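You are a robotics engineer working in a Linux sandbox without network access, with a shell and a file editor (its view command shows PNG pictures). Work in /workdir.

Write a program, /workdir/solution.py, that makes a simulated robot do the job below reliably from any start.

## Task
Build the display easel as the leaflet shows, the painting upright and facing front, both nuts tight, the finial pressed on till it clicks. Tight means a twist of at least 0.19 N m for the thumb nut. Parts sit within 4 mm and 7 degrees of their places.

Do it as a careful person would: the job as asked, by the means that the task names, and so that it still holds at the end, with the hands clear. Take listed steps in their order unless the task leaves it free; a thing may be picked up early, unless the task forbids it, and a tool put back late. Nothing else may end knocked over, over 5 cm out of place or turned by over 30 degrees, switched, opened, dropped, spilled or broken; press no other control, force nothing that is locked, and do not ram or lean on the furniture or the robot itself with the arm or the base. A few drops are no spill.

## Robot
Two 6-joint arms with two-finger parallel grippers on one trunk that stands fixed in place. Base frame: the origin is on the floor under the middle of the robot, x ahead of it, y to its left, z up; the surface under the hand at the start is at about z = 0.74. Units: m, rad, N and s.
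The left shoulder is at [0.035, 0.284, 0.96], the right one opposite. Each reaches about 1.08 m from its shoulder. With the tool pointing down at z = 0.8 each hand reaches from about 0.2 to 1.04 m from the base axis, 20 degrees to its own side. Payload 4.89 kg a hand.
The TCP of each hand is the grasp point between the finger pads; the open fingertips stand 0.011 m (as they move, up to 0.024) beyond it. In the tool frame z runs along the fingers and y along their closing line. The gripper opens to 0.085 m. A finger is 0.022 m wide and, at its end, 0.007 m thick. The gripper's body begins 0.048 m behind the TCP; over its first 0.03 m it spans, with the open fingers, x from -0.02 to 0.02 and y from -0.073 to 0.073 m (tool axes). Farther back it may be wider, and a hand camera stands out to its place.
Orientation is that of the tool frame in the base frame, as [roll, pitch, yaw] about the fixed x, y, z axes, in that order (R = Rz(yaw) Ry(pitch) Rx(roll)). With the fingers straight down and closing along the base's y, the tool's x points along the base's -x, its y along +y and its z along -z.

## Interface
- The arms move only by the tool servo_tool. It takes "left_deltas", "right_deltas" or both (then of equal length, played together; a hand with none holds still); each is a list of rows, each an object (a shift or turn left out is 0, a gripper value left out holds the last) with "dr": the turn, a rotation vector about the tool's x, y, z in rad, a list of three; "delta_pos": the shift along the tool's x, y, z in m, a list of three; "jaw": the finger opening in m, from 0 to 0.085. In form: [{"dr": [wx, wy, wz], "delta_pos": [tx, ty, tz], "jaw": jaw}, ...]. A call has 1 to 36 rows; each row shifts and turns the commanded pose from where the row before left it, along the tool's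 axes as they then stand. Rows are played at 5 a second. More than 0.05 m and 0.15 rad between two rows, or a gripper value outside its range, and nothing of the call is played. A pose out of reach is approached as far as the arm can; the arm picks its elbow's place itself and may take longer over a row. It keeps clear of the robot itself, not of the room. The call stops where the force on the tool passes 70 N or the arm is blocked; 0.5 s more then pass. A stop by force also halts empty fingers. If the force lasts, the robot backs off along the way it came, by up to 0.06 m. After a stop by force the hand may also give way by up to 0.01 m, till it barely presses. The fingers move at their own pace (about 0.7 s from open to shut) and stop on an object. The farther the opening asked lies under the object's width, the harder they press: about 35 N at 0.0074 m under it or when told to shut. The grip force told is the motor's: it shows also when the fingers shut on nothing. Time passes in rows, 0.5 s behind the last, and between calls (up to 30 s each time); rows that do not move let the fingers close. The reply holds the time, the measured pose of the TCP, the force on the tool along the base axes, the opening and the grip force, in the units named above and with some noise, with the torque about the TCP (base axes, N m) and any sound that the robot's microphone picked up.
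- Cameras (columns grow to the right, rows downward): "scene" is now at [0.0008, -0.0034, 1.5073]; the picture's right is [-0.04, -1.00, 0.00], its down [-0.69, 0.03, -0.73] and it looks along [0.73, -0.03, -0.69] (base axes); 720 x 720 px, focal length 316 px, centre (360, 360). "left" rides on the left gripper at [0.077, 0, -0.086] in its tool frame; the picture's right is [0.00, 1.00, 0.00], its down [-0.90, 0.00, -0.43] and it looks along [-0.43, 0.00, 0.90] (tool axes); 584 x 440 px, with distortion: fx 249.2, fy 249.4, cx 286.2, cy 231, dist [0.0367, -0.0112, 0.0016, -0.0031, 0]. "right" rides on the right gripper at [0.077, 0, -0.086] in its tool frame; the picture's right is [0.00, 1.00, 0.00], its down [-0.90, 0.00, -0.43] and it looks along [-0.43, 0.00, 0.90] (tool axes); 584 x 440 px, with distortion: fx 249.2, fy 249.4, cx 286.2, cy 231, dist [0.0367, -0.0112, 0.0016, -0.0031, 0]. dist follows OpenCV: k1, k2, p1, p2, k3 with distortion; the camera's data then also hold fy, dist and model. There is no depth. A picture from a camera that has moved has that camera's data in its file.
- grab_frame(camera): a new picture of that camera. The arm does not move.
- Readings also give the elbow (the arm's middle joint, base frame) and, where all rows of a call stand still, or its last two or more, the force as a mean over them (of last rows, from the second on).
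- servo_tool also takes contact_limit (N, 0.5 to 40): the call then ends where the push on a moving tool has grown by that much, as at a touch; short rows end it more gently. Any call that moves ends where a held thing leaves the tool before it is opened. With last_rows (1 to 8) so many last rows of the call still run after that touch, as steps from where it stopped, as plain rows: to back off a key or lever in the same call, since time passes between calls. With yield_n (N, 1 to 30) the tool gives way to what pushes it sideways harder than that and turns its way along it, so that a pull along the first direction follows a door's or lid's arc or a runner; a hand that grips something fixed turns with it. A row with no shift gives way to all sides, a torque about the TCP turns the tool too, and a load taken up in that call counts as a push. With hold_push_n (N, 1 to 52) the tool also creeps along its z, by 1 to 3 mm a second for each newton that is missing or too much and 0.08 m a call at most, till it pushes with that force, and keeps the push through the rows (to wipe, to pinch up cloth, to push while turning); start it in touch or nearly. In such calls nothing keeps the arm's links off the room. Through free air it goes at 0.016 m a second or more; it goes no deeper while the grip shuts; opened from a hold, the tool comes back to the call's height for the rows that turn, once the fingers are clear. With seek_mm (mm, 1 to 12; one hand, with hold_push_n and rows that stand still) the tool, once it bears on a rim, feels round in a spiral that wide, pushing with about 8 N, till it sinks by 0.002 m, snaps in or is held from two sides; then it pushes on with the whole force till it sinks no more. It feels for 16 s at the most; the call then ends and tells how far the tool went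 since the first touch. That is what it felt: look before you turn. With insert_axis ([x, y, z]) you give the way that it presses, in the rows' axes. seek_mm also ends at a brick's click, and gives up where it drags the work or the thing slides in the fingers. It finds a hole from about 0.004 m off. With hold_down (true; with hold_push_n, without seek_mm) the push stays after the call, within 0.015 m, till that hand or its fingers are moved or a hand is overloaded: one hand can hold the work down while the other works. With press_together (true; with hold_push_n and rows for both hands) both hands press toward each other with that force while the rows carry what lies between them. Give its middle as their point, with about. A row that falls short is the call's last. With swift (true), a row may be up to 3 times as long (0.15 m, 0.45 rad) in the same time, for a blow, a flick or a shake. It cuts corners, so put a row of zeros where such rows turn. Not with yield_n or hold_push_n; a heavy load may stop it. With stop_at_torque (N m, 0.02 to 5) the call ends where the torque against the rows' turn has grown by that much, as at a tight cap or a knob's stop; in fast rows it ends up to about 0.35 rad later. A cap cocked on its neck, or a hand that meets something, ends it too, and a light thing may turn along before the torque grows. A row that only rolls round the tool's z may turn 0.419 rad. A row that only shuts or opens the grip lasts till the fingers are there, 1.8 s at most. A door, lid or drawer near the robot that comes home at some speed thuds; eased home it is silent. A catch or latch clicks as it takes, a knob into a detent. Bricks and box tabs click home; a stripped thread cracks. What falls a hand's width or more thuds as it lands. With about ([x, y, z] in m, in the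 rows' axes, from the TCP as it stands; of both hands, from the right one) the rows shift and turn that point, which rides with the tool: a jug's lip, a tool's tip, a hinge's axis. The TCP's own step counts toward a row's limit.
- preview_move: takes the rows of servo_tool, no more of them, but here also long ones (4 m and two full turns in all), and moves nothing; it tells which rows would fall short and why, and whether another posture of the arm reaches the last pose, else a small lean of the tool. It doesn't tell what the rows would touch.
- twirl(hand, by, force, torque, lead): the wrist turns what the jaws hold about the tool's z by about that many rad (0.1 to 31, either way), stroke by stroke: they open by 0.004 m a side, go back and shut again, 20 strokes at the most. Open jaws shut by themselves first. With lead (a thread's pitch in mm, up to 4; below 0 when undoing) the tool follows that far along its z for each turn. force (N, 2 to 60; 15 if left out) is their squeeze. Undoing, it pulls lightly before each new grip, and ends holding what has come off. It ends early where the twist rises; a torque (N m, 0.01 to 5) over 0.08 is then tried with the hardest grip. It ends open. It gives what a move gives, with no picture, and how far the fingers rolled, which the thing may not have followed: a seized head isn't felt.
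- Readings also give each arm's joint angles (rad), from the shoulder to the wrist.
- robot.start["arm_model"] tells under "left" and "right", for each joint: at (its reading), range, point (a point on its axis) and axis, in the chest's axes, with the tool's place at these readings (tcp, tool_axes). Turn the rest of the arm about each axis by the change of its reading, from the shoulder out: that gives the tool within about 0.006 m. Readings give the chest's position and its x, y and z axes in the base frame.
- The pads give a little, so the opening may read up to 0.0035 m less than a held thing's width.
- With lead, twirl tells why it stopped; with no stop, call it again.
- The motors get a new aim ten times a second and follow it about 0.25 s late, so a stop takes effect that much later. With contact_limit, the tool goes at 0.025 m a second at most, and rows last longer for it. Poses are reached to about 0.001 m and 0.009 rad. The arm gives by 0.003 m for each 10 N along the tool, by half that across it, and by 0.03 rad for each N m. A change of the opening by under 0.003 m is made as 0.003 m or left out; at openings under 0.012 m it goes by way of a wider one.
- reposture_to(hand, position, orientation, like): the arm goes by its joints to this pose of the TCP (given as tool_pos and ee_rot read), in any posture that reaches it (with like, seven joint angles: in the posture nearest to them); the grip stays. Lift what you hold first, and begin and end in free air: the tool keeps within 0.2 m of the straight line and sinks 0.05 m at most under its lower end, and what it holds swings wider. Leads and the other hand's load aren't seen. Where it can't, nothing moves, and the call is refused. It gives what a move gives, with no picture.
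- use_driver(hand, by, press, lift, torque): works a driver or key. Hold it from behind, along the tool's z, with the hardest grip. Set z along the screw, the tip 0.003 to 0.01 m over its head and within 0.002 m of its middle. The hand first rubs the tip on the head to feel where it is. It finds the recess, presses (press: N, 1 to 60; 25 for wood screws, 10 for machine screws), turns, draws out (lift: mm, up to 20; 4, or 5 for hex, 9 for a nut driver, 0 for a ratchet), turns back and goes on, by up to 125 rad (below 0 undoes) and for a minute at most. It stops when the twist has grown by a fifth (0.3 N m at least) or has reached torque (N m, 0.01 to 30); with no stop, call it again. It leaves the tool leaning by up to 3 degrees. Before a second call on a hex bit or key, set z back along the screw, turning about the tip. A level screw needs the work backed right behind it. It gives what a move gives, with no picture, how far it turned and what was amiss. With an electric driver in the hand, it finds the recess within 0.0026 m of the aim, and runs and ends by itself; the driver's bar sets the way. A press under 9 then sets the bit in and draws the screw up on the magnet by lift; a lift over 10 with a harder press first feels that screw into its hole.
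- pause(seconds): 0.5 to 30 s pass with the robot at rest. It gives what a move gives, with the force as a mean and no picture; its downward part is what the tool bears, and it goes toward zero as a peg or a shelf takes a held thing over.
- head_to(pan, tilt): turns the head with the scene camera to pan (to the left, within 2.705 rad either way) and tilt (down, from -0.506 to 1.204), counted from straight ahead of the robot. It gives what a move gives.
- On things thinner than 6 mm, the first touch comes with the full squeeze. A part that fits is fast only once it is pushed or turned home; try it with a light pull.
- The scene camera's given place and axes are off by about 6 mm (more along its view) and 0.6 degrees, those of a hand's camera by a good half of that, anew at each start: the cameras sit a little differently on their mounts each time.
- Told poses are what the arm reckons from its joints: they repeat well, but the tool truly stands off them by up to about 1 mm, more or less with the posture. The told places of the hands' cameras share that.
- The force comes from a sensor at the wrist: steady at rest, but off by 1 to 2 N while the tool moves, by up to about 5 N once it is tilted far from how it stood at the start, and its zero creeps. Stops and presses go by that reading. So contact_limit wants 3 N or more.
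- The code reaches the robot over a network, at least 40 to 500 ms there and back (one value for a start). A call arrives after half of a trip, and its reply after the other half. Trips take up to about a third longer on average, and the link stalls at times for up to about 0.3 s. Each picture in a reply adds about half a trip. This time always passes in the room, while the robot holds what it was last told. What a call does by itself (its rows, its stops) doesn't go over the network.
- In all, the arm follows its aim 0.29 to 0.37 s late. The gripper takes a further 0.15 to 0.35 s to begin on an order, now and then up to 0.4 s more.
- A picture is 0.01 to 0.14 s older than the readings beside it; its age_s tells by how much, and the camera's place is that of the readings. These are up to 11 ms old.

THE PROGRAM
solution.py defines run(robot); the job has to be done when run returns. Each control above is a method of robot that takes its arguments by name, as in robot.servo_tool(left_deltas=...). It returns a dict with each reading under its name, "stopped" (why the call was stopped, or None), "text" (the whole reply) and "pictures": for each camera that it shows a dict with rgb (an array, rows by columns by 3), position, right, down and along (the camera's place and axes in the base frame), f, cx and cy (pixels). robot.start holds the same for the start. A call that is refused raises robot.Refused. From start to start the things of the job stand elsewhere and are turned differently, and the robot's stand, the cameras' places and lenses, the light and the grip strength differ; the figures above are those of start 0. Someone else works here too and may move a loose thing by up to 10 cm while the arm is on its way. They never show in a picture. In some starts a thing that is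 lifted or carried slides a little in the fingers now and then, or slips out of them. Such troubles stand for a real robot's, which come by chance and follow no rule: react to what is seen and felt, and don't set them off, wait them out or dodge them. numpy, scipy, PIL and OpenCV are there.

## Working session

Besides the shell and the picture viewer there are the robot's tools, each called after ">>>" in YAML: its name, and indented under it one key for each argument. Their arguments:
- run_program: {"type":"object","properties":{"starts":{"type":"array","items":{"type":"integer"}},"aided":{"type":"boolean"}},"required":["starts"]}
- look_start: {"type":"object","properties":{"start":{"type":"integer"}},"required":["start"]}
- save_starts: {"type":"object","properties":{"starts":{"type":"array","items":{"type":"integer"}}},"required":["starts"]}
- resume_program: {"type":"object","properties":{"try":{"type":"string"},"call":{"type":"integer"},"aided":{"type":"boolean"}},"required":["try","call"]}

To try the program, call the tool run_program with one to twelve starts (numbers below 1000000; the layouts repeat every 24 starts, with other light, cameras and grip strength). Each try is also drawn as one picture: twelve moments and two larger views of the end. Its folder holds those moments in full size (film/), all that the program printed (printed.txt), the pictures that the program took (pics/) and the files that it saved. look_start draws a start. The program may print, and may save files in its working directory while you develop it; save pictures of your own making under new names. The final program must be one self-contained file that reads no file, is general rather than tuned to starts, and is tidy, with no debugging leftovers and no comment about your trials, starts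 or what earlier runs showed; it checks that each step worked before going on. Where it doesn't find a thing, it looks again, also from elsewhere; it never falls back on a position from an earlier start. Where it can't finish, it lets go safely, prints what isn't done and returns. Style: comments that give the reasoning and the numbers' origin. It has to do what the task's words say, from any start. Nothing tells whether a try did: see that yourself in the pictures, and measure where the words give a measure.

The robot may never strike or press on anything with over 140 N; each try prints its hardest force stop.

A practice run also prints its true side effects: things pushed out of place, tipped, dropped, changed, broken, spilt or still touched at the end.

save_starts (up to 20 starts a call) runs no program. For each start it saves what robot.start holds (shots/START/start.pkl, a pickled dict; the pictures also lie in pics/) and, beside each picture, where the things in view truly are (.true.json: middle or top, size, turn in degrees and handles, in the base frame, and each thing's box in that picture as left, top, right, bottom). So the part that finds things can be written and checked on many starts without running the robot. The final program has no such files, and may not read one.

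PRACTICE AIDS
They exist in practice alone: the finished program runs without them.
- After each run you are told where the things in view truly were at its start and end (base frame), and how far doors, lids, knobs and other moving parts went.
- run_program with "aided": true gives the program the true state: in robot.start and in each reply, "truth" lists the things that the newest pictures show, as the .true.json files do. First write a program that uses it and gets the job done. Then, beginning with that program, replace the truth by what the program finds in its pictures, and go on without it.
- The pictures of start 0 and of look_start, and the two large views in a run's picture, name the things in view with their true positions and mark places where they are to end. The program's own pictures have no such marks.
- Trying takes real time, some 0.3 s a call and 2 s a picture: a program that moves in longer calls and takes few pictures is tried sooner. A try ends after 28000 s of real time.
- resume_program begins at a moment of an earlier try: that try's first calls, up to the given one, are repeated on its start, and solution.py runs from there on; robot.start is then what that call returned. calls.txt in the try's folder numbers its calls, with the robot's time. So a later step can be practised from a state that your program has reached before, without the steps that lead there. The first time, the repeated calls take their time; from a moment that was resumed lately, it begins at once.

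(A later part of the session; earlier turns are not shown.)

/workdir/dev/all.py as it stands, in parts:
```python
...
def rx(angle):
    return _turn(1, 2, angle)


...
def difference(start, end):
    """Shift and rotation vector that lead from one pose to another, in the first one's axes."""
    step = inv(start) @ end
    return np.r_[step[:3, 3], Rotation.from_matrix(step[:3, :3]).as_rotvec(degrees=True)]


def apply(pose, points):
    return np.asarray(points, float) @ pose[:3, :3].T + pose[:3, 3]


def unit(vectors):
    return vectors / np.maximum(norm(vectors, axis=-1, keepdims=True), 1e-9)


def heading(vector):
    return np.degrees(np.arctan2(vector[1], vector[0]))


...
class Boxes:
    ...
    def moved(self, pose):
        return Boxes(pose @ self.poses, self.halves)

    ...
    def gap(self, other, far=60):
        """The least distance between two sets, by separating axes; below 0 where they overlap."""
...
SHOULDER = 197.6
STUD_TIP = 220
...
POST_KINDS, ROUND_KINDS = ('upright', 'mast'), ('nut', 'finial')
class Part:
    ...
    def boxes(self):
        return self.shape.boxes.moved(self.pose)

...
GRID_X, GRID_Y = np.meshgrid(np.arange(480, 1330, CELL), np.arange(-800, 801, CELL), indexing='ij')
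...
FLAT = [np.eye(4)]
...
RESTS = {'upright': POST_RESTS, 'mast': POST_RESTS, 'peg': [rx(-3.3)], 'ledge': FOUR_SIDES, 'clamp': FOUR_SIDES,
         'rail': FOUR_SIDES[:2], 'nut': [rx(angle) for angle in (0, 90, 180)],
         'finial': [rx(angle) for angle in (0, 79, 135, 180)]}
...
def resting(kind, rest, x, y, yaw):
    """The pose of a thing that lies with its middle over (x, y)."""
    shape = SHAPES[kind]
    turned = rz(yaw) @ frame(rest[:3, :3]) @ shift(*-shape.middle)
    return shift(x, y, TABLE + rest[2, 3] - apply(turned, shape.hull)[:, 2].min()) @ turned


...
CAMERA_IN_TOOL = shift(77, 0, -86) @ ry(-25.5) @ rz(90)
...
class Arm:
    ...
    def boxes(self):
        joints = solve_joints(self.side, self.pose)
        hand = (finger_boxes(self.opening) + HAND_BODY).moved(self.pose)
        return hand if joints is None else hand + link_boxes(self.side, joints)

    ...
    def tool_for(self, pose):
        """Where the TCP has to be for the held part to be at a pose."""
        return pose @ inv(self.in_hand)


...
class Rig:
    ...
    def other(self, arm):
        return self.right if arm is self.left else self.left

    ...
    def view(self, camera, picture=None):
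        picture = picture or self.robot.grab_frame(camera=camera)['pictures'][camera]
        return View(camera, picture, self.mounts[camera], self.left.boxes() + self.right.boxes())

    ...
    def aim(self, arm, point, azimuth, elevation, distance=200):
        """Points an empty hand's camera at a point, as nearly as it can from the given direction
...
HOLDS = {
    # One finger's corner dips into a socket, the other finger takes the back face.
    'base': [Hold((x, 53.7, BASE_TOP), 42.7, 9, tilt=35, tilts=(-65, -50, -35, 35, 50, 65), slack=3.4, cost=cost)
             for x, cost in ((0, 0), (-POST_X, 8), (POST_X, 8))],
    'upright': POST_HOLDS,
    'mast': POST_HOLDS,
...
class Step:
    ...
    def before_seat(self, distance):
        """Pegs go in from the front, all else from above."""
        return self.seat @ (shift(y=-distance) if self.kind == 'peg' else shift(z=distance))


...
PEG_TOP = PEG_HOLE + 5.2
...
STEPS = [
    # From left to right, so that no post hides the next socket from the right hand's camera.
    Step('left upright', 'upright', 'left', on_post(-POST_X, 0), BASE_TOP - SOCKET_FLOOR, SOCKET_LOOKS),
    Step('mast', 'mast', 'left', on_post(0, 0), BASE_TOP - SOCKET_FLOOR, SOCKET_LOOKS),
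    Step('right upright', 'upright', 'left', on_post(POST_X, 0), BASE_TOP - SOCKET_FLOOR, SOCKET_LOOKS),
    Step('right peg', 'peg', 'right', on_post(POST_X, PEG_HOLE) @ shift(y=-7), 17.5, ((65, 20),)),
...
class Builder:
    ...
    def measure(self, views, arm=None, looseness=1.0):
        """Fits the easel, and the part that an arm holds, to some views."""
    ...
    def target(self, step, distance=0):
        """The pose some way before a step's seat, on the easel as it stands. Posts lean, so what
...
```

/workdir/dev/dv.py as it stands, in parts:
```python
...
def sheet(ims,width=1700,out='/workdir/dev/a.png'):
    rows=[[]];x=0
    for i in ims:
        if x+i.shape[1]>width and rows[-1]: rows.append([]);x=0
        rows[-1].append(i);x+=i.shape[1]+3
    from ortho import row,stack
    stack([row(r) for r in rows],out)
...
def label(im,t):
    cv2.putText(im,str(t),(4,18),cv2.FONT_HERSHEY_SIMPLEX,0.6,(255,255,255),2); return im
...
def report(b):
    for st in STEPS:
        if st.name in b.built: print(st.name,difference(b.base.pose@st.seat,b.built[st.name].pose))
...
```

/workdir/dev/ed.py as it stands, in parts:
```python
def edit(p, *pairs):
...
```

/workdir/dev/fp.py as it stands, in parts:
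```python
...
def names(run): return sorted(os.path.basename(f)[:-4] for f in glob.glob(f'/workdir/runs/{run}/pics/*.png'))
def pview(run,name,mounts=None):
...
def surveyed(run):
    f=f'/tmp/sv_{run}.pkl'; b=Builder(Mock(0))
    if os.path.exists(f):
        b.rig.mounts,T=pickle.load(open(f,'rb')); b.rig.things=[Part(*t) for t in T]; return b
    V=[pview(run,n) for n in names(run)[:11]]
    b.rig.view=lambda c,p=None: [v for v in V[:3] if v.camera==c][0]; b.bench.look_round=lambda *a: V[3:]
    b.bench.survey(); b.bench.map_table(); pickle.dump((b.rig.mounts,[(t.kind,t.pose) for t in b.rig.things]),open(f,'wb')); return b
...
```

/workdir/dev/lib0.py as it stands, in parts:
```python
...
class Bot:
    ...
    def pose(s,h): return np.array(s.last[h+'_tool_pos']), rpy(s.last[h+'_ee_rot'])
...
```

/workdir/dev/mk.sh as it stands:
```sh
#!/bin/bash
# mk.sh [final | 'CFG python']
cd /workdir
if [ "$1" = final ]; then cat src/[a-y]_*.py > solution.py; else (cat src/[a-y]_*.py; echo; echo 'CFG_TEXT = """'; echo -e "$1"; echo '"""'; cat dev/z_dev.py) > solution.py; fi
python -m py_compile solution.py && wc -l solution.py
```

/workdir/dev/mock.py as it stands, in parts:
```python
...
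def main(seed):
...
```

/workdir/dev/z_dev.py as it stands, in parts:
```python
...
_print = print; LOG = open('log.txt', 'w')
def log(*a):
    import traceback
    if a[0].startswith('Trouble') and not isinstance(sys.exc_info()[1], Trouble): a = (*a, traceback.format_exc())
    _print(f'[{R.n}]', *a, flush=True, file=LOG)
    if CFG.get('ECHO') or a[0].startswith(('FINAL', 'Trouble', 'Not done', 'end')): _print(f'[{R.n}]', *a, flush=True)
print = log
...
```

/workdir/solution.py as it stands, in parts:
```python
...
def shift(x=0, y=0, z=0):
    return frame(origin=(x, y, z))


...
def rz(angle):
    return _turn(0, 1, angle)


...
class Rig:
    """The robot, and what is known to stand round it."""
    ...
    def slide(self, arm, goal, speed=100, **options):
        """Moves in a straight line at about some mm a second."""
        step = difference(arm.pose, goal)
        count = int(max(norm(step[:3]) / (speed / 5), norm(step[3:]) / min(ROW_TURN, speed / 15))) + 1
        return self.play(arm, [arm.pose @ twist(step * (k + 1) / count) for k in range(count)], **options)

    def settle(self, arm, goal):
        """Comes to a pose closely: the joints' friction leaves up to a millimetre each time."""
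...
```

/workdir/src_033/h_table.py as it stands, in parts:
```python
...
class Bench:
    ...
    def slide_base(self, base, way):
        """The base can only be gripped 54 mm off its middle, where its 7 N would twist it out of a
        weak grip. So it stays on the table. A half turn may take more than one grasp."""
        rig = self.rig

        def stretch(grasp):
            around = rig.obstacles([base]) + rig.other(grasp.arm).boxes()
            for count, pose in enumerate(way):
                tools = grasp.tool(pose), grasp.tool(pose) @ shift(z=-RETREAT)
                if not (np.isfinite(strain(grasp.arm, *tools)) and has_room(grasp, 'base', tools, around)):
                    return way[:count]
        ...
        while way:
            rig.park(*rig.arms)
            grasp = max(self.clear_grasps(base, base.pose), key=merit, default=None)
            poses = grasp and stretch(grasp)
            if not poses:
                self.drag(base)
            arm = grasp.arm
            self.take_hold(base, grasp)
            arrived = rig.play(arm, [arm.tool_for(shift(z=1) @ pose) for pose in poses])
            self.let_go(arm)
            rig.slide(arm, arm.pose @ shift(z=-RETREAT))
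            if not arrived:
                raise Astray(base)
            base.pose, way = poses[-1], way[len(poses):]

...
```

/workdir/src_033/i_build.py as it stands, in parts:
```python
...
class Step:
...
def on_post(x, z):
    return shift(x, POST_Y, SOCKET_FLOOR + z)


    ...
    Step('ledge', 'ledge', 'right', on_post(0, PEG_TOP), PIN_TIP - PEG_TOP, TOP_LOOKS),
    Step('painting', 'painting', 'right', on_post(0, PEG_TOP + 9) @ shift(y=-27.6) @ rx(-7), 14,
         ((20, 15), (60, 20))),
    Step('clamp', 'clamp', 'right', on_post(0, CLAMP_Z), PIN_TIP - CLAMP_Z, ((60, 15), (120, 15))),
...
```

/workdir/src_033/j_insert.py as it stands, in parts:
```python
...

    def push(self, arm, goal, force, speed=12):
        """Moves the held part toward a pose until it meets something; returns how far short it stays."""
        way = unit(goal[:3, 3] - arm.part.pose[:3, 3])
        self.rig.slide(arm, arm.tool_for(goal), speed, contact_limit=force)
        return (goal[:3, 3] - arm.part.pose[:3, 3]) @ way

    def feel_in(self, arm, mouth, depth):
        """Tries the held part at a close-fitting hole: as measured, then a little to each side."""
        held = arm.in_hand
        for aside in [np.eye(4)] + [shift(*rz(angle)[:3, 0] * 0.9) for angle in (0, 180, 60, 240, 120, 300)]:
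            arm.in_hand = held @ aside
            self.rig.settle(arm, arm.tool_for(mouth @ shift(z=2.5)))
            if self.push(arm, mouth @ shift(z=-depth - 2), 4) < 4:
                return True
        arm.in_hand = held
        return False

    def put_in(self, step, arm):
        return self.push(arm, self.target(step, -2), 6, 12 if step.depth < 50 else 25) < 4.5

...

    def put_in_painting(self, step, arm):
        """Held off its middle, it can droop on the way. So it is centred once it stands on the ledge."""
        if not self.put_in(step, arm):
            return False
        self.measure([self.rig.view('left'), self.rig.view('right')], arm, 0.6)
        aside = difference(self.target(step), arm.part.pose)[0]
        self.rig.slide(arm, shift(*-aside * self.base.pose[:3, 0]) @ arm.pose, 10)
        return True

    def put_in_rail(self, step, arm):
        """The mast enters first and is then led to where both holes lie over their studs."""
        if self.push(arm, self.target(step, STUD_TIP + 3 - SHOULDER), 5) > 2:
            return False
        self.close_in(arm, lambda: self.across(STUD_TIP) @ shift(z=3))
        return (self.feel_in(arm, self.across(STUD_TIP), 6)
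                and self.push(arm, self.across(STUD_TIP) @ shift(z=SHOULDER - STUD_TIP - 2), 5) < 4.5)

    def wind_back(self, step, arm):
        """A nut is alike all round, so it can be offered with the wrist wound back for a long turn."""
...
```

>>> resume_program:
  try: "033_start134"
  call: 40
  aided: true

```text
start 134: the program ran to its end; ended at 303 s after 176 calls; force stops 0; side effects: hf base is still touched; picture: runs/037_start134/film.png
truly, at the start (base frame, m): easel base middle [0.865, 0.042, 0.756], turned -173.0 degrees; easel upright middle [0.758, 0.277, 0.747], turned -75.0 degrees; easel upright middle [0.879, 0.354, 0.747], turned -94.0 degrees; easel mast middle [0.849, 0.403, 0.747], turned -88.0 degrees; ledge peg middle [0.88, -0.22, 0.751], turned -90.0 degrees; ledge peg middle [0.88, -0.268, 0.751], turned -90.0 degrees; easel ledge middle [0.721, -0.125, 0.751], turned 170.0 degrees; lighthouse painting middle [0.969, -0.207, 0.797], turned -83.0 degrees; canvas clamp middle [0.669, 0.135, 0.752], turned -52.0 degrees; easel top rail middle [0.735, -0.313, 0.746], turned 124.0 degrees; thumb nut middle [0.772, 0.515, 0.747], turned 56.0 degrees; thumb nut middle [0.732, 0.459, 0.747], turned -114.0 degrees; mast finial middle [1.053, 0.402, 0.754], turned -115.0 degrees; peg rest middle [0.875, -0.245, 0.745], turned -90.0 degrees
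truly, at the end (base frame, m): easel base middle [0.756, 0.068, 0.756], turned -167.0 degrees; easel upright middle [0.758, 0.277, 0.747], turned -75.0 degrees; easel upright middle [0.879, 0.354, 0.747], turned -94.0 degrees; easel mast middle [0.849, 0.403, 0.747], turned -88.0 degrees; ledge peg middle [0.88, -0.22, 0.751], turned -90.0 degrees; ledge peg middle [0.88, -0.268, 0.751], turned -90.0 degrees; easel ledge middle [0.721, -0.125, 0.751], turned 170.0 degrees; lighthouse painting middle [0.969, -0.207, 0.797], turned -83.0 degrees; canvas clamp middle [0.666, 0.326, 0.752], turned -90.0 degrees; easel top rail middle [0.735, -0.313, 0.746], turned 124.0 degrees; thumb nut middle [0.772, 0.515, 0.747], turned 56.0 degrees; mast finial middle [1.053, 0.402, 0.754], turned -115.0 degrees; peg rest middle [0.875, -0.245, 0.745], turned -90.0 degrees; canvas holder middle [0.969, -0.207, 0.752], turned -83.0 degrees; display easel leaflet middle [1.147, -0.026, 0.873], turned -95.0 degrees
slide lift 1 per 3 move [-105.   26.    0.] True lag [-4.2  0.3 -1.1  0.1 -0.4 -1.4] z -0.1 open 42.8 F [ 5.4 -0.8  2.7] T -0.37
ccw lift 1 per 3 move [-5. -2. 50.] True lag [-4.3  0.8 -0.5  0.3  0.1 -5.4] z -0.8 open 44.0 F [ 0.4  1.1 -1.1] T -0.23
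cw lift 1 per 3 move [ -3.  -4. -42.] True lag [ 2.2 -0.6 -0.  -0.5  0.1  2.8] z -0.5 open 43.1 F [ 0.8 -1.9 -0.8] T 0.09
ccw lift 3 per 3 move [ 2.  0. 45.] True lag [-0.   0.6 -1.  -0.   0.1 -0.8] z -2.0 open 42.8 F [ 0.3  0.4 -5.4] T -0.25
cw lift 3 per 3 move [ -1.  -1. -47.] True lag [ 0.5 -0.7 -1.  -0.7 -0.1  1.2] z -1.4 open 42.8 F [ 1.1 -1.1 -5.5] T 0.12
ccw lift 6 per 3 move [ 0.  0. 47.] True lag [ 0.3  0.1 -5.8 -0.1  0.2  0.2] z -0.1 open 42.8 F [-0.8 -0.2 -8. ] T -0.01
cw lift 6 per 3 move [ -2.   1. -48.] True lag [-0.8 -0.7 -6.5  0.3 -0.3  0.6] z 0.2 open 42.8 F [ 0.8 -0.8 -6.5] T 0.07
ccw lift 1 per 7 move [-3.  1. 48.] True lag [-3.7  1.2 -0.7  0.  -0.3 -6.3] z -0.4 open 44.3 F [-0.8 -0.9 -1.5] T -0.28
cw lift 1 per 7 move [ -4.  -4. -41.] True lag [ 2.  -0.6 -0.4 -0.2 -0.3  2.4] z -0.5 open 43.1 F [ 1.8 -2.2  0.8] T 0.19
ccw lift 3 per 7 move [ 3.  1. 45.] True lag [-0.9  0.3 -1.1 -0.4  0.1  0.2] z -1.5 open 42.8 F [-0.9  0.3 -7.3] T -0.12
cw lift 3 per 7 move [ -2.   0. -48.] True lag [ 1.6  0.1 -1.  -0.3 -0.2  2. ] z -1.7 open 42.8 F [ 0.7 -0.9 -6.1] T 0.1
ccw lift -1 per 3 move [ 1.  0. 46.] True lag [-2.9  0.8  0.7  0.5  0.4 -3.6] z -0.1 open 43.7 F [ 0.5 -1.  -0.2] T -0.59
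cw lift -1 per 3 move [ -2.  -3. -44.] True lag [ 4.7 -0.4  0.3  0.1 -0.4  5.4] z 0.6 open 44.0 F [-0.2 -1.4  2.4] T 0.63
```

```bash
cd /workdir; cat src/[a-y]_*.py > solution.py; cat >> solution.py <<'E'


def run(robot):
    rig = Rig(robot); arm = rig.left
    np.set_printoptions(precision=1, suppress=True, linewidth=200)
    top = arm.pose.copy()
    def trial(name, off, force, speed, n=3):
        T = shift(*off[:2]) @ shift(*top[:3, 3]) @ rz(off[2]) @ shift(*-top[:3, 3]) @ top
        rig.settle(arm, T); out = []
        for k in range(n):
            ok = rig.slide(arm, shift(z=-31) @ T, speed, contact_limit=force); out.append(round(top[2, 3] - arm.pose[2, 3], 1))
            if out[-1] > 26: break
        print(name, off, force, speed, out, arm.force, (arm.torque * 100))
        rig.slide(arm, T, 20)
    for off in ((0, 0, 0), (0, 0, 0), (1, 0, 0), (-1, 0, 0), (0, 1, 0), (0, -1, 0), (0, 0, 1), (0, 0, -1)):
        trial('A', off, 6, 12)
        trial('B', off, 14, 12)
    robot.grab_frame(camera='right')
E
```

```text
(no output)
```

>>> resume_program:
  try: "033_start134"
  call: 99

```text
start 134: the program ran to its end; ended at 403 s after 96 calls; force stops 0; side effects: hf upright is still touched; picture: runs/038_start134/film.png
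truly, at the start (base frame, m): easel base middle [0.865, 0.042, 0.756], turned -173.0 degrees; easel upright middle [0.758, 0.277, 0.747], turned -75.0 degrees; easel upright middle [0.879, 0.354, 0.747], turned -94.0 degrees; easel mast middle [0.849, 0.403, 0.747], turned -88.0 degrees; ledge peg middle [0.88, -0.22, 0.751], turned -90.0 degrees; ledge peg middle [0.88, -0.268, 0.751], turned -90.0 degrees; easel ledge middle [0.721, -0.125, 0.751], turned 170.0 degrees; lighthouse painting middle [0.969, -0.207, 0.797], turned -83.0 degrees; canvas clamp middle [0.669, 0.135, 0.752], turned -52.0 degrees; easel top rail middle [0.735, -0.313, 0.746], turned 124.0 degrees; thumb nut middle [0.772, 0.515, 0.747], turned 56.0 degrees; thumb nut middle [0.732, 0.459, 0.747], turned -114.0 degrees; mast finial middle [1.053, 0.402, 0.754], turned -115.0 degrees; peg rest middle [0.875, -0.245, 0.745], turned -90.0 degrees
truly, at the end (base frame, m): easel base middle [0.721, 0.063, 0.756], turned -93.0 degrees; easel upright middle [0.75, 0.146, 0.887], turned -94.0 degrees; easel upright middle [0.879, 0.354, 0.747], turned -94.0 degrees; easel mast middle [0.849, 0.403, 0.747], turned -88.0 degrees; ledge peg middle [0.88, -0.22, 0.751], turned -90.0 degrees; easel ledge middle [0.721, -0.125, 0.751], turned 170.0 degrees; lighthouse painting middle [0.969, -0.207, 0.797], turned -83.0 degrees; canvas clamp middle [0.666, 0.326, 0.752], turned -90.0 degrees; thumb nut middle [0.732, 0.459, 0.747], turned -114.0 degrees; mast finial middle [1.053, 0.402, 0.754], turned -115.0 degrees; peg rest middle [0.875, -0.245, 0.745], turned -90.0 degrees; canvas holder middle [0.969, -0.207, 0.752], turned -83.0 degrees; display easel leaflet middle [1.147, -0.026, 0.873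], turned -95.0 degrees
A (0, 0, 0) 6 12 [np.float64(8.4), np.float64(29.6)] [ 1.3 -2.7  2.3] [34. 19. 40.]
B (0, 0, 0) 14 12 [np.float64(29.5)] [ 0.8 -2.9  3.7] [32. 22. 41.]
A (0, 0, 0) 6 12 [np.float64(29.6)] [ 1.1 -1.8  4.3] [41. 22. 35.]
B (0, 0, 0) 14 12 [np.float64(29.5)] [ 1.  -1.6  4.7] [37. 28. 33.]
A (1, 0, 0) 6 12 [np.float64(29.6)] [ 1.1 -1.4  3.8] [44. 16. 35.]
B (1, 0, 0) 14 12 [np.float64(29.6)] [ 0.7 -2.2  4.3] [29. 18. 31.]
A (-1, 0, 0) 6 12 [np.float64(29.9)] [ 2.6 -2.8  4.6] [38.  2. 45.]
B (-1, 0, 0) 14 12 [np.float64(29.8)] [ 0.7 -2.8  4.1] [32. 24. 37.]
A (0, 1, 0) 6 12 [np.float64(29.7)] [ 1.6 -3.6  3.8] [16. -4. 33.]
B (0, 1, 0) 14 12 [np.float64(29.7)] [ 0.7 -2.8  4.3] [29. 23. 38.]
A (0, -1, 0) 6 12 [np.float64(7.7), np.float64(8.7), np.float64(29.4)] [ 0.3 -1.   4.6] [54. 25. 40.]
B (0, -1, 0) 14 12 [np.float64(29.6)] [ 1.4 -1.   4. ] [46. 31. 33.]
A (0, 0, 1) 6 12 [np.float64(8.3), np.float64(29.6)] [ 0.6 -2.1  4.1] [31. 20. 31.]
B (0, 0, 1) 14 12 [np.float64(29.6)] [ 1.2 -1.3  4.6] [44. 26. 37.]
A (0, 0, -1) 6 12 [np.float64(29.6)] [ 1.3 -1.4  6.1] [36. 16. 31.]
B (0, 0, -1) 14 12 [np.float64(29.6)] [ 1.4 -3.1  3.8] [28. 19. 40.]
```

```bash
cd /workdir; cat dev/ed.py; grep -n "self.push\|\.push(" src/*.py
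```

```text
def edit(p, *pairs):
    s=open(p).read()
    for a,b in pairs:
        if isinstance(a,tuple):
            i=s.index(a[0]); j=s.index(a[1],i) if a[1] else len(s); s=s[:i]+b+s[j:]
        else:
            assert s.count(a)==1,(p,a,s.count(a)); s=s.replace(a,b)
    open(p,'w').write(s)
src/j_insert.py:16:            if self.push(arm, mouth @ shift(z=-depth - 2), 4) < 4:
src/j_insert.py:22:        return self.push(arm, self.target(step, -2), 6, 12 if step.depth < 50 else 25) < 4.5
src/j_insert.py:27:        self.push(arm, self.target(step, step.depth - 6), 8)
src/j_insert.py:35:        if self.push(arm, self.target(step, SHOULDER + 8 - PEG_TOP), 5) > 2:
src/j_insert.py:42:            if self.push(arm, way @ shift(z=-10), 4) < 2:
src/j_insert.py:43:                self.push(arm, self.base.pose @ on_post(0, SHOULDER - 25), 6)
src/j_insert.py:44:                return self.push(arm, self.base.pose @ step.before_seat(-2), 6, 25) < 5
src/j_insert.py:58:        if self.push(arm, self.target(step, STUD_TIP + 3 - SHOULDER), 5) > 2:
src/j_insert.py:62:                and self.push(arm, self.across(STUD_TIP) @ shift(z=SHOULDER - STUD_TIP - 2), 5) < 4.5)
```

```bash
cd /workdir/dev; export OMP_NUM_THREADS=1 OPENBLAS_NUM_THREADS=1; python - <<'E'
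from ed import edit
edit('/workdir/src/j_insert.py',
(('    def push(self','    def feel_in'),'''    def push(self, arm, goal, force, within=2.0, speed=12):
        """Moves the held part toward a pose until it meets something. A chamfer can stop it for a
        moment, so it has three goes. Tells whether it got to within some mm of that pose."""
        way = unit(goal[:3, 3] - arm.part.pose[:3, 3])
        for _ in range(3):
            self.rig.slide(arm, arm.tool_for(goal), speed, contact_limit=force)
            if (goal[:3, 3] - arm.part.pose[:3, 3]) @ way < within:
                return True
        return False

'''),
("shift(z=-depth - 2), 4) < 4:","shift(z=-depth - 2), 4, within=4):"),
("        return self.push(arm, self.target(step, -2), 6, 12 if step.depth < 50 else 25) < 4.5",
 """        \"\"\"A post has to square itself up in its socket's mouth, which takes a firmer push.\"\"\"
        force = 12 if step.kind in POST_KINDS else 6
        return self.push(arm, self.target(step, -2), force, within=4.5, speed=12 if step.depth < 50 else 25)"""),
("if self.push(arm, self.target(step, SHOULDER + 8 - PEG_TOP), 5) > 2:","if not self.push(arm, self.target(step, SHOULDER + 8 - PEG_TOP), 5):"),
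("shift(z=-10), 4) < 2:","shift(z=-10), 4):"),
("step.before_seat(-2), 6, 25) < 5","step.before_seat(-2), 6, within=5, speed=25)"),
("if self.push(arm, self.target(step, STUD_TIP + 3 - SHOULDER), 5) > 2:","if not self.push(arm, self.target(step, STUD_TIP + 3 - SHOULDER), 5):"),
("STUD_TIP - 2), 5) < 4.5)","STUD_TIP - 2), 5, within=4.5))"),
(('    def put_in_painting','    def put_in_rail'),'''    def put_in_painting(self, step, arm):
        """Held off its middle, it can droop on the way. So it is centred once it stands on the ledge,
        as seen from the front, and with its weight taken off so that it slides and does not rock."""
        rig, eye = self.rig, self.rig.other(arm)
        if not self.put_in(step, arm):
            return False
        rig.aim(eye, arm.part.middle - (0, 0, 20), -eye.sign * 10, 15)
        for _ in range(4):
            self.measure([rig.view('left'), rig.view('right')], arm)
            aside = difference(self.target(step), arm.part.pose)[0]
            if abs(aside) < 1:
                break
            centred = shift(*-aside * self.base.pose[:3, 0]) @ arm.pose
            rig.settle(arm, shift(z=1.5) @ centred)
            rig.slide(arm, shift(z=-2) @ centred, 10, contact_limit=4)
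        return True

'''))
edit('/workdir/src/h_table.py',
('''        weak grip. So it stays on the table. A half turn may take more than one grasp."""''',
 '''        weak grip. So it stays on the table, raised just as far as the arm and the pads give under that
        load, which takes the friction off. A half turn may take more than one grasp."""'''),
("[arm.tool_for(shift(z=1) @ pose) for pose in poses]","[arm.tool_for(shift(z=3) @ pose) for pose in [base.pose, *poses]]"))
E
awk '$1>=285 && $1<=320 {printf "%s:%.1f%s ", $1,$2-p,($4=="servo_tool"?"":substr($4,1,1))} {p=$2}' ../runs/033_start131/calls.txt
python - <<'E'
from fp import *
import re
run='033_start131'; N=names(run)
C=[l.split() for l in open(f'/workdir/runs/{run}/calls.txt')]; G=[int(c[0]) for c in C if c[3]=='grab_frame']
print(); print(len(N)-3,len(G)); print([(n,g) for n,g in zip(N[3:],G) if 325<int(n[:3])<350])
E
```

```text
285:0.2g 286:0.2g 287:4.4 288:1.2 289:1.9 290:2.0 291:5.6 292:1.8 293:1.6 294:0.1g 295:0.3g 296:5.6 297:5.9 298:4.6 299:0.2g 300:1.2 301:0.2g 302:1.0 303:1.8 304:0.2g 305:1.6 306:2.2 307:1.6 308:1.3 309:8.5 310:3.2 311:0.1g 312:3.9 313:0.2g 314:3.1 315:0.2g 316:2.0 317:0.9 318:1.0 319:1.0 320:0.1g 
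236 236
[('330_left', 294), ('331_right', 295), ('336_right', 299), ('338_right', 301), ('341_right', 304), ('348_right', 311)]
```

```bash
cd /workdir/dev; export OMP_NUM_THREADS=1 OPENBLAS_NUM_THREADS=1; cat >> fp.py <<'E'
def craft(run,name,call,x,y,yaw,n,views=(),moved={}):
    """a checkpoint for the dev build, from a final build's pictures"""
    b=surveyed(run); done=[s.kind for s in STEPS[:n]]+['base']; T=list(b.rig.things)
    for k in done: T.remove(next(t for t in T if t.kind==k))
    for t in T:
        if t.kind in moved: t.pose=resting(t.kind,RESTS.get(t.kind,FLAT)[0],*moved[t.kind])
    loose=[t for t in T if t.kind in HOLDS]
    b.base=Part('base',shift(x,y,740)@rz(yaw)); b.built={s.name:Part(s.kind,b.base.pose@s.seat) for s in STEPS[:n]}
    T+=[b.base,*b.built.values()]; b.rig.things=T
    for vs in views: b.measure([pview(run,v,b.rig.mounts) for v in vs])
    report(b); free=(GRID_X>600)&(GRID_X<1100)&(abs(GRID_Y)<550)
    pickle.dump(dict(call=call,things=[(t.kind,t.pose) for t in T],loose=[T.index(p) for p in loose],built={k:T.index(p) for k,p in b.built.items()},base=T.index(b.base),site=b.base.pose,free=free,mounts=b.rig.mounts),open(f'/workdir/runs/{run}/s_{name}.pkl','wb'))
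    return b
E
python - <<'E'
from fp import *
b=craft('033_start131','ledge',297,741,38,-86.4,6,[['330_left','331_right']],{'clamp':(696,-160,-90)})
for t in b.rig.things: print(t.kind,t.middle)
E
cd ..; dev/mk.sh "RESUME=('033_start131','ledge')\nSTOP='painting'\nECHO=1"
```

```text
left upright [-0.04  0.05  0.13  0.97 -0.13  0.22]
mast [ 0.09  0.19 -0.12  1.06 -0.13  0.04]
right upright [ 0.17 -0.03 -0.11  1.08 -0.15  0.07]
right peg [ 1.   -1.57  0.94 -2.61 -0.03 -0.32]
left peg [ 0.47 -2.05 -0.09  1.12 -0.01  0.35]
ledge [-0.25 -1.11 -0.6   1.68  0.17  0.07]
rail [ 844.91 -340.6   746.  ]
leaflet [1157.      1.    871.85]
clamp [ 696. -160.  752.]
painting [1042.15 -278.35  797.73]
finial [872.49 347.94 754.  ]
nut [932.29 360.2  747.  ]
nut [752.68 317.19 747.  ]
holder [1042.71 -278.65  751.75]
rest [ 981.73 -432.87  745.5 ]
base [741.36  38.12 755.97]
upright [759.31 124.65 858.1 ]
mast [764.28  39.69 866.83]
upright [769.37 -45.23 857.83]
peg [745.28 -47.71 801.71]
peg [734.44 122.26 799.54]
ledge [751.4   38.92 815.17]
2227 solution.py
```

>>> resume_program:
  try: "033_start131"
  call: 297
  aided: true

```text
start 131: the program ran to its end; ended at 681 s after 61 calls; force stops 0; side effects: none; picture: runs/039_start131/film.png
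truly, at the start (base frame, m): easel base middle [0.906, -0.097, 0.756], turned -6.0 degrees; easel upright middle [0.929, 0.109, 0.747], turned -77.0 degrees; easel upright middle [0.818, 0.2, 0.747], turned -94.0 degrees; easel mast middle [0.862, 0.266, 0.747], turned -93.0 degrees; ledge peg middle [0.987, -0.409, 0.751], turned -93.0 degrees; ledge peg middle [0.985, -0.457, 0.751], turned -93.0 degrees; easel ledge middle [0.725, -0.318, 0.751], turned -93.0 degrees; lighthouse painting middle [1.042, -0.279, 0.797], turned -62.0 degrees; canvas clamp middle [0.721, -0.133, 0.752], turned 30.0 degrees; easel top rail middle [0.845, -0.34, 0.746], turned -85.0 degrees; thumb nut middle [0.753, 0.316, 0.747], turned -67.0 degrees; thumb nut middle [0.932, 0.359, 0.747], turned 172.0 degrees; mast finial middle [0.872, 0.347, 0.754], turned -83.0 degrees
truly, at the end (base frame, m): easel base middle [0.741, 0.038, 0.756], turned -86.0 degrees; easel upright middle [0.77, -0.045, 0.858], turned -86.0 degrees; easel upright middle [0.759, 0.124, 0.858], turned -86.0 degrees; easel mast middle [0.764, 0.039, 0.867], turned -86.0 degrees; ledge peg middle [0.746, -0.046, 0.798], turned -88.0 degrees; ledge peg middle [0.735, 0.123, 0.798], turned -88.0 degrees; easel ledge middle [0.752, 0.039, 0.815], turned -86.0 degrees; lighthouse painting middle [0.744, 0.037, 0.865], turned -86.0 degrees; canvas clamp middle [0.721, -0.133, 0.752], turned 30.0 degrees; easel top rail middle [0.845, -0.34, 0.746], turned -85.0 degrees; thumb nut middle [0.753, 0.316, 0.747], turned -67.0 degrees; thumb nut middle [0.932, 0.359, 0.747], turned 172.0 degrees; mast finial middle [0.872, 0.347, 0.754], turned -83.0 degrees
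[297] pick painting right 0 [1042. -278.  798.] z [ 0.3  0.2 -0.9] lean 22 t=597
[307]  held 11.5 36.2 N
[315]  meas painting 0.56 e[1,2,0] hand [ 0.3 -0.   2.1 -0.6 -2.3  0. ] base [-0.4  0.1 -0. ] 0.62
[321]  meas painting 0.49 e[0,4,-2] hand [-1.2 -0.5 -2.7 -0.1 -0.3  0.3] base [ 0.7  0.2 -0. ] 0.62
[327]  meas painting 0.52 e[-1,6,-4] hand [-1.9 -1.1 -1.4 -0.4  0.1  0.4] base [0.3 0.5 0. ] 0.63
[333]  meas painting 0.52 e[-1,7,-4] hand [-2.  -0.9 -0.8 -0.3  0.3  0.2] base [-0.1  0.2  0. ] 0.65
[339]  meas painting 0.50 e[-1,7,-4] hand [ 0.1  0.3  0.9  0.3 -0.4  0.1] base [-0.5  0.1  0. ] 0.65
[340]  push short 1.0 dF [-0.2  0.4  0.1]
[344]  meas painting 0.69 e[3,1,-1] hand [ 6.2  3.1  3.2  0.4  0.3 -1.1] base [-0.7 -1.2 -0.1] 0.58
[351]  meas painting 0.68 e[3,1,0] hand [-0.3  0.2  0.4 -0.1  0.   0.1] base [0.1 0.1 0. ] 0.54
[355]  meas painting 0.51 e[1,2,-1] hand  base [-0.   0.2  0.1] 0.58
[355]  check painting [ 0.1  0.6 -0.3  0.5  0.3 -0.1] fill [0.38, 0.95]
[357] == done painting call 357 t=680
[357] Giving up: 'dict' object has no attribute 'startswith'
[357] Not done: painting, clamp, rail, left nut, right nut, finial
[358] FINAL leftupright[0,-1,0]t1y0 mast[1,-2,0]t1y0 rightupright[0,-2,0]t1y0 rightpeg[-1,-1,-2]t95y-2 leftpeg[0,0,-2]t95y-2 ledge[0,0,-1]t3y0 painting[1,-1,1]t85y0
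[358] end t=680 cpu=6
```

```bash
cd /workdir/dev; export OMP_NUM_THREADS=1 OPENBLAS_NUM_THREADS=1; python - <<'E'
from ed import edit
edit('/workdir/src/j_insert.py',
('''        """Held off its middle, it can droop on the way. So it is centred once it stands on the ledge,
        as seen from the front, and with its weight taken off so that it slides and does not rock."""
        rig, eye = self.rig, self.rig.other(arm)
''','''        """Held off its middle, it can droop on the way. So it is centred once it stands on the ledge,
        raised a little so that it does not rock."""
        rig = self.rig
'''),
("        rig.aim(eye, arm.part.middle - (0, 0, 20), -eye.sign * 10, 15)\n",""))
edit('/workdir/src/i_build.py',
("""    Step('painting', 'painting', 'right', on_post(0, PEG_TOP + 9) @ shift(y=-27.6) @ rx(-7), 14,
         ((20, 15), (60, 20))),""","""    # Nothing guides the painting sideways, so it is last watched from the front.
    Step('painting', 'painting', 'right', on_post(0, PEG_TOP + 9) @ shift(y=-27.6) @ rx(-7), 14,
         ((60, 20), (10, 15))),"""))
edit('/workdir/dev/z_dev.py',("def log(*a):\n","def log(*a):\n    a = (str(a[0]), *a[1:])\n"))
E
sed -n 1,200p mock.py
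```

```text
from dv import *
import warnings; warnings.filterwarnings("ignore")
class Mock:
    class Refused(Exception): pass
    def __init__(s,seed):
        s.start=pickle.load(open(f'/workdir/shots/{seed}/start.pkl','rb')); s.P={h:rpose(s.start,h) for h in('left','right')}; s.w={'left':85.,'right':85.}; s.t=0; s.width=0
    def reply(s):
        r={'stopped':None}
        for h in s.P:
            r[h+'_tool_pos']=s.P[h][:3,3]/1000; r[h+'_ee_rot']=Rotation.from_matrix(s.P[h][:3,:3]).as_euler('xyz'); r[h+'_grip_width']=s.w[h]/1000; r[h+'_wrist_force']=r[h+'_mean force']=r[h+'_ft_torque']=np.zeros(3)
        return r
    def servo_tool(s,left_deltas=(),right_deltas=(),**k):
        for h,rows in(('left',left_deltas),('right',right_deltas)):
            for r in rows:
                d=np.r_[np.array(r.get('delta_pos',[0,0,0]))*1000,np.degrees(r.get('dr',[0,0,0]))]
                assert norm(d[:3])<=50 and norm(d[3:])<=8.59,d
                s.P[h]=s.P[h]@twist(d); s.t+=0.2
                if 'jaw' in r: s.w[h]=r['jaw']*1000 or s.width
        s.t+=0.7
        return s.reply()
    def pause(s,**k): return s.reply()
    def twirl(s,**k): return s.reply()
def true_scene(seed):
    P=[p for p in trueparts(seed) if p.kind not in('holder','rest')]
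    pa=[p for p in P if p.kind=='painting'][0]; pg=[p for p in P if p.kind=='peg']; m=(pg[0].pose+pg[1].pose)/2
    for p in P:
        if p.kind not in STANDS: p.pose[2,3]+=TABLE-p.boxes.corners()[...,2].min()
    F=[Part('holder',shift(*pa.pose[:2,3],740)@rz(heading(pa.pose[:,0]))),Part('rest',shift(*(m@shift(y=-22))[:2,3],740)@rz(heading(m[:,0])))]
    return P,F
def main(seed):
  if 1:
    t=time.time(); R=Mock(seed); b=Builder(R); P,F=true_scene(seed); b.rig.things=P+F; b.bench.loose=list(P); b.bench.free=(GRID_X>600)&(abs(GRID_Y)<600)
    log=[]
    class FF:
        def agreement(s,p): return 1
    b.rig.view=lambda c,picture=None: 1; b.bench.still_there=lambda p,v,r: True; import dv; dv.Fit=lambda *a,**k: FF(); b.measure=lambda *a,**k: FF()
    pick=b.bench.take_hold
    def pk(part,g):
        R.width=g.hold.width; T=g.tool(part.pose); tilt=np.degrees(np.arcsin(T[2,0]*-1))
        log.append(f"{part.kind[:3]}{'' if b.base else '*'}:{g.arm.side[0]}{[h is g.hold for h in HOLDS[part.kind]].index(True)},{heading(T[:,1])-90:.0f},{tilt:.0f}"+(f',l{g.lean}' if g.lean else '')); pick(part,g)
    b.bench.take_hold=pk
    pin=b.put_in_nut; b.put_in_nut=lambda st,arm: (b.rig.park(b.rig.other(arm)),True)[1]; b.tighten=b.press_home=b.check=b.bench.right_way_round=lambda *a: True
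    aim=b.rig.aim
    def am(arm,pt,az,el,*a):
        v=aim(arm,pt,az,el,*a); c=apply(arm.pose,CAMERA_IN_TOOL[:3,3]); d=pt-c; e=(heading(d)-az,np.degrees(np.arcsin(-d[2]/norm(d)))-el,norm(d)-200)
        if v is None: log.append('NOAIM')
        elif abs(e[0])+abs(e[1])+e[2]/3>25: log.append('(%.0f,%.0f,%.0f)'%e)
        return v
    b.rig.aim=am
    try:
        list(b.bench.look_round(b.rig.arms,LOOKOUTS[:4]))
        b.place_base(); b.rig.park(*b.rig.arms); b.fetch_outliers()
        for st in STEPS:
            if st.kind=='finial': b.snug_pegs()
            b.install(st)
    except Trouble as e: log.append('!!!! '+str(e))
    print(seed,b.site[:2,3],' '.join(log),f'sim {R.t:.0f} cpu {time.time()-t:.0f}',flush=True)
    return b
if __name__=='__main__':
  for seed in map(int,sys.argv[1:]): main(seed)
```

```bash
cd /workdir/dev; export OMP_NUM_THREADS=1 OPENBLAS_NUM_THREADS=1; cat > mp.py <<'E'
from mock import *
import dv
_r=Builder.release
def release(s,step,arm):
    eye=s.rig.other(arm); o=arm.opening; arm.opening=arm.grasp.hold.opening
    g=eye.boxes().gap(arm.boxes()+arm.part.boxes); arm.opening=o
    if step.kind=='painting' or g<12: print('   ',step.name,arm.side,'gap',round(g), heading(arm.part.middle-apply(eye.pose,CAMERA_IN_TOOL[:3,3])).round())
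    return _r(s,step,arm)
Builder.release=release
for seed in map(int,sys.argv[1:]): main(seed)
E
(timeout 280 python mp.py 0 2 4 6 8 14 > o1.txt 2>&1 & sleep 3; timeout 280 python mp.py 1 3 5 7 9 15 > o2.txt 2>&1; wait); cut -c1-330 o1.txt o2.txt
python - <<'E'
from fp import *
ims=[]
for s in range(125,134):
    run=f'033_start{s}'; f=sorted(glob.glob(f'/workdir/runs/{run}/film/*'))
    im=cv2.imread(f'/workdir/runs/{run}/film.png'); 
    n=[x for x in names(run) if 'left' in x and 1][-1]
    fs=[x for x in f if 'scene' in x] or f
    im=cv2.imread(fs[-1]); h,w=im.shape[:2]
    ims.append(label(cv2.resize(im[h*30//100:h*72//100,w*29//100:w*71//100],(580,580),interpolation=cv2.INTER_CUBIC),s))
print(f); sheet(ims[3:],1770)
E
```

```text
    left peg right gap -11 -82.0
    ledge right gap -4 -123.0
    painting right gap 33 -10.0
0 [720. -20.] bas*:l0,13,35 upr:l0,4,-12 mas:l0,-1,-6 upr:l0,19,-12 peg:r0,0,30 peg:r0,0,30 led:r1,82,0 pai:r1,-263,0,l8 cla:r0,5,10 rai:r1,-269,0 nut:l3,0,0 nut:l0,11,0 fin:l0,-7,20 sim 667 cpu 21
    left peg right gap -11 -82.0
    ledge right gap -4 -123.0
    painting right gap 46 -10.0
2 [690. -10.] rai*:r1,88,0 bas*:r0,-25,35 upr:l0,11,12 upr:l0,1,-6 mas:l0,-1,-12 upr:r0,0,-12 (10,-0,120) (-10,-10,60) peg:r0,-19,30 peg:r0,-19,30 led:r1,-121,0 pai:r0,-64,0,l8 cla:r0,31,10 rai:r1,90,0 nut:l0,5,0 nut:l0,-9,0 fin:l0,13,0 sim 725 cpu 25
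    left peg right gap -11 -82.0
    ledge right gap -3 -123.0
    painting right gap 33 -10.0
4 [710.  20.] upr*:l0,-8,-12 bas*:l0,20,35 upr:l0,0,-12 mas:l2,2,-12 upr:l0,2,-6 peg:r0,-38,30 peg:r0,-38,30 led:r1,-91,0 pai:r1,-260,0,l8 cla:r0,-21,10 rai:r1,89,0 nut:l0,9,0 nut:l0,-6,0 fin:l0,-4,10 sim 699 cpu 22
    left peg right gap -11 -82.0
    painting right gap 33 -10.0
6 [690. -10.] bas*:r0,-21,35 upr:l0,2,-6 mas:l0,4,-12 upr:l0,3,-6 peg:r0,-36,30 peg:r0,-36,30 led:r0,-100,0 pai:r1,-257,0,l8 cla:r0,86,10 rai:r1,-269,0 nut:l0,-8,0 nut:l0,-8,0 fin:l2,20,10 sim 683 cpu 20
    left peg right gap -11 -82.0
    painting right gap 33 -10.0
8 [710.  20.] bas*:l0,78,35 upr:l0,0,-6 mas:l0,-8,-12 upr:l0,3,-12 peg:r0,-21,30 peg:r0,-21,30 led:r0,6,0 pai:r1,-250,0,l15 cla:r0,-17,10 rai:r1,-66,0 nut:l0,-2,0 nut:l0,-8,0 fin:l0,3,0 sim 680 cpu 22
    left peg right gap -11 -82.0
    ledge right gap -3 -123.0
    painting right gap 33 -10.0
14 [720.  60.] cla*:l0,38,10 bas*:l0,7,35 upr:l0,15,-12 mas:l0,2,-12 upr:l0,-4,-6 peg:r0,0,30 peg:r0,0,30 led:r1,-10,0 pai:r1,-263,0,l8 cla:r0,0,15 rai:r0,-56,0 nut:l0,6,0 nut:l1,-19,0 fin:l0,5,20 sim 702 cpu 31
    left peg right gap -11 -82.0
    ledge right gap -3 -123.0
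    painting right gap 46 -10.0
1 [710.  20.] bas*:l0,-30,35 upr:l0,1,6 cla:l2,-9,40 upr:l0,0,-12 mas:l0,-11,-12 upr:l0,5,0 upr:l0,0,-12 peg:r0,-32,30 peg:r0,-32,30 led:r1,-269,0 pai:r0,-111,0,l15 cla:r2,90,40 rai:r1,-264,0 nut:l0,-2,0 nut:l0,30,0 fin:l3,-10,0 sim 714 cpu 24
    left peg right gap -11 -82.0
    ledge right gap -4 -123.0
    painting right gap 33 -10.0
3 [700.   0.] bas*:r0,60,35 upr:l0,-3,0 upr:l0,-7,6 mas:l0,5,0 upr:l0,0,-12 mas:l0,-30,-12 upr:l0,-30,-12 peg:r0,10,30 peg:r0,10,30 led:r1,-266,0 pai:r1,-263,0,l8 cla:r0,-210,10 rai:r1,-261,0 nut:l0,2,0 nut:l3,48,0 fin:l0,-50,0 sim 722 cpu 25
    left peg right gap -11 -82.0
    ledge right gap -4 -123.0
    painting right gap 33 -10.0
5 [690. -10.] upr*:l0,3,-12 cla*:r0,-192,10 bas*:r0,-48,35 upr:l0,0,-12 mas:l2,1,0 upr:l0,2,-6 peg:r0,0,30 peg:r0,0,30 led:r1,-93,0 pai:r1,63,0,l22 cla:r0,0,10 rai:r1,79,0 nut:l0,5,0 nut:l0,-21,0 fin:l0,11,0 sim 735 cpu 27
    left peg right gap -11 -82.0
    ledge right gap -3 -123.0
    painting right gap 33 -10.0
7 [710.  20.] bas*:l0,-3,35 upr:l0,-9,0 upr:l0,0,-12 mas:l0,7,-12 upr:l0,-4,-12 peg:r0,0,30 peg:r0,0,30 led:r1,-85,0 pai:r1,-263,0,l22 cla:r0,78,10 rai:r1,-258,0 nut:l0,5,0 nut:l1,-18,0 fin:l0,8,20 sim 697 cpu 22
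    left peg right gap -11 -82.0
    ledge right gap -3 -123.0
    painting right gap 33 -10.0
9 [710.  20.] led*:r1,-86,0 bas*:l0,-88,35 upr:l0,0,-12 mas:l0,7,-12 upr:l0,-1,0 upr:l0,0,-12 peg:r0,3,30 peg:r0,2,30 led:r1,-120,0 pai:r1,88,0,l8 cla:r0,-65,5 rai:r1,51,0 nut:l0,11,0 nut:l0,2,0 fin:l3,63,0 sim 701 cpu 22
    left peg right gap -11 -82.0
    ledge right gap -3 -123.0
    painting right gap 33 -10.0
15 [710.  20.] rai*:r1,87,0 bas*:r0,86,35 bas*:l0,-66,35 upr:l0,-6,-12 mas:l0,0,-12 upr:l0,-1,-12 peg:r0,25,30 peg:r0,25,30 led:r1,41,0 pai:r1,89,0,l15 cla:r0,-232,10 rai:r1,90,0 nut:l0,2,0 nut:l1,-22,0 fin:l0,-3,0 sim 727 cpu 26
['/workdir/runs/033_start133/film/00_0s.png', '/workdir/runs/033_start133/film/01_41s.png', '/workdir/runs/033_start133/film/02_112s.png', '/workdir/runs/033_start133/film/03_163s.png', '/workdir/runs/033_start133/film/04_233s.png', '/workdir/runs/033_start133/film/05_333s.png', '/workdir/runs/033_start133/film/06_422s.png', '/workdir/runs/033_start133/film/07_581s.png', '/workdir/runs/033_start133/film/08_799s.png', '/workdir/runs/033_start133/film/09_1065s.png', '/workdir/runs/033_start133/film/10_1298s.png', '/workdir/runs/033_start133/film/11_1446s.png']
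```

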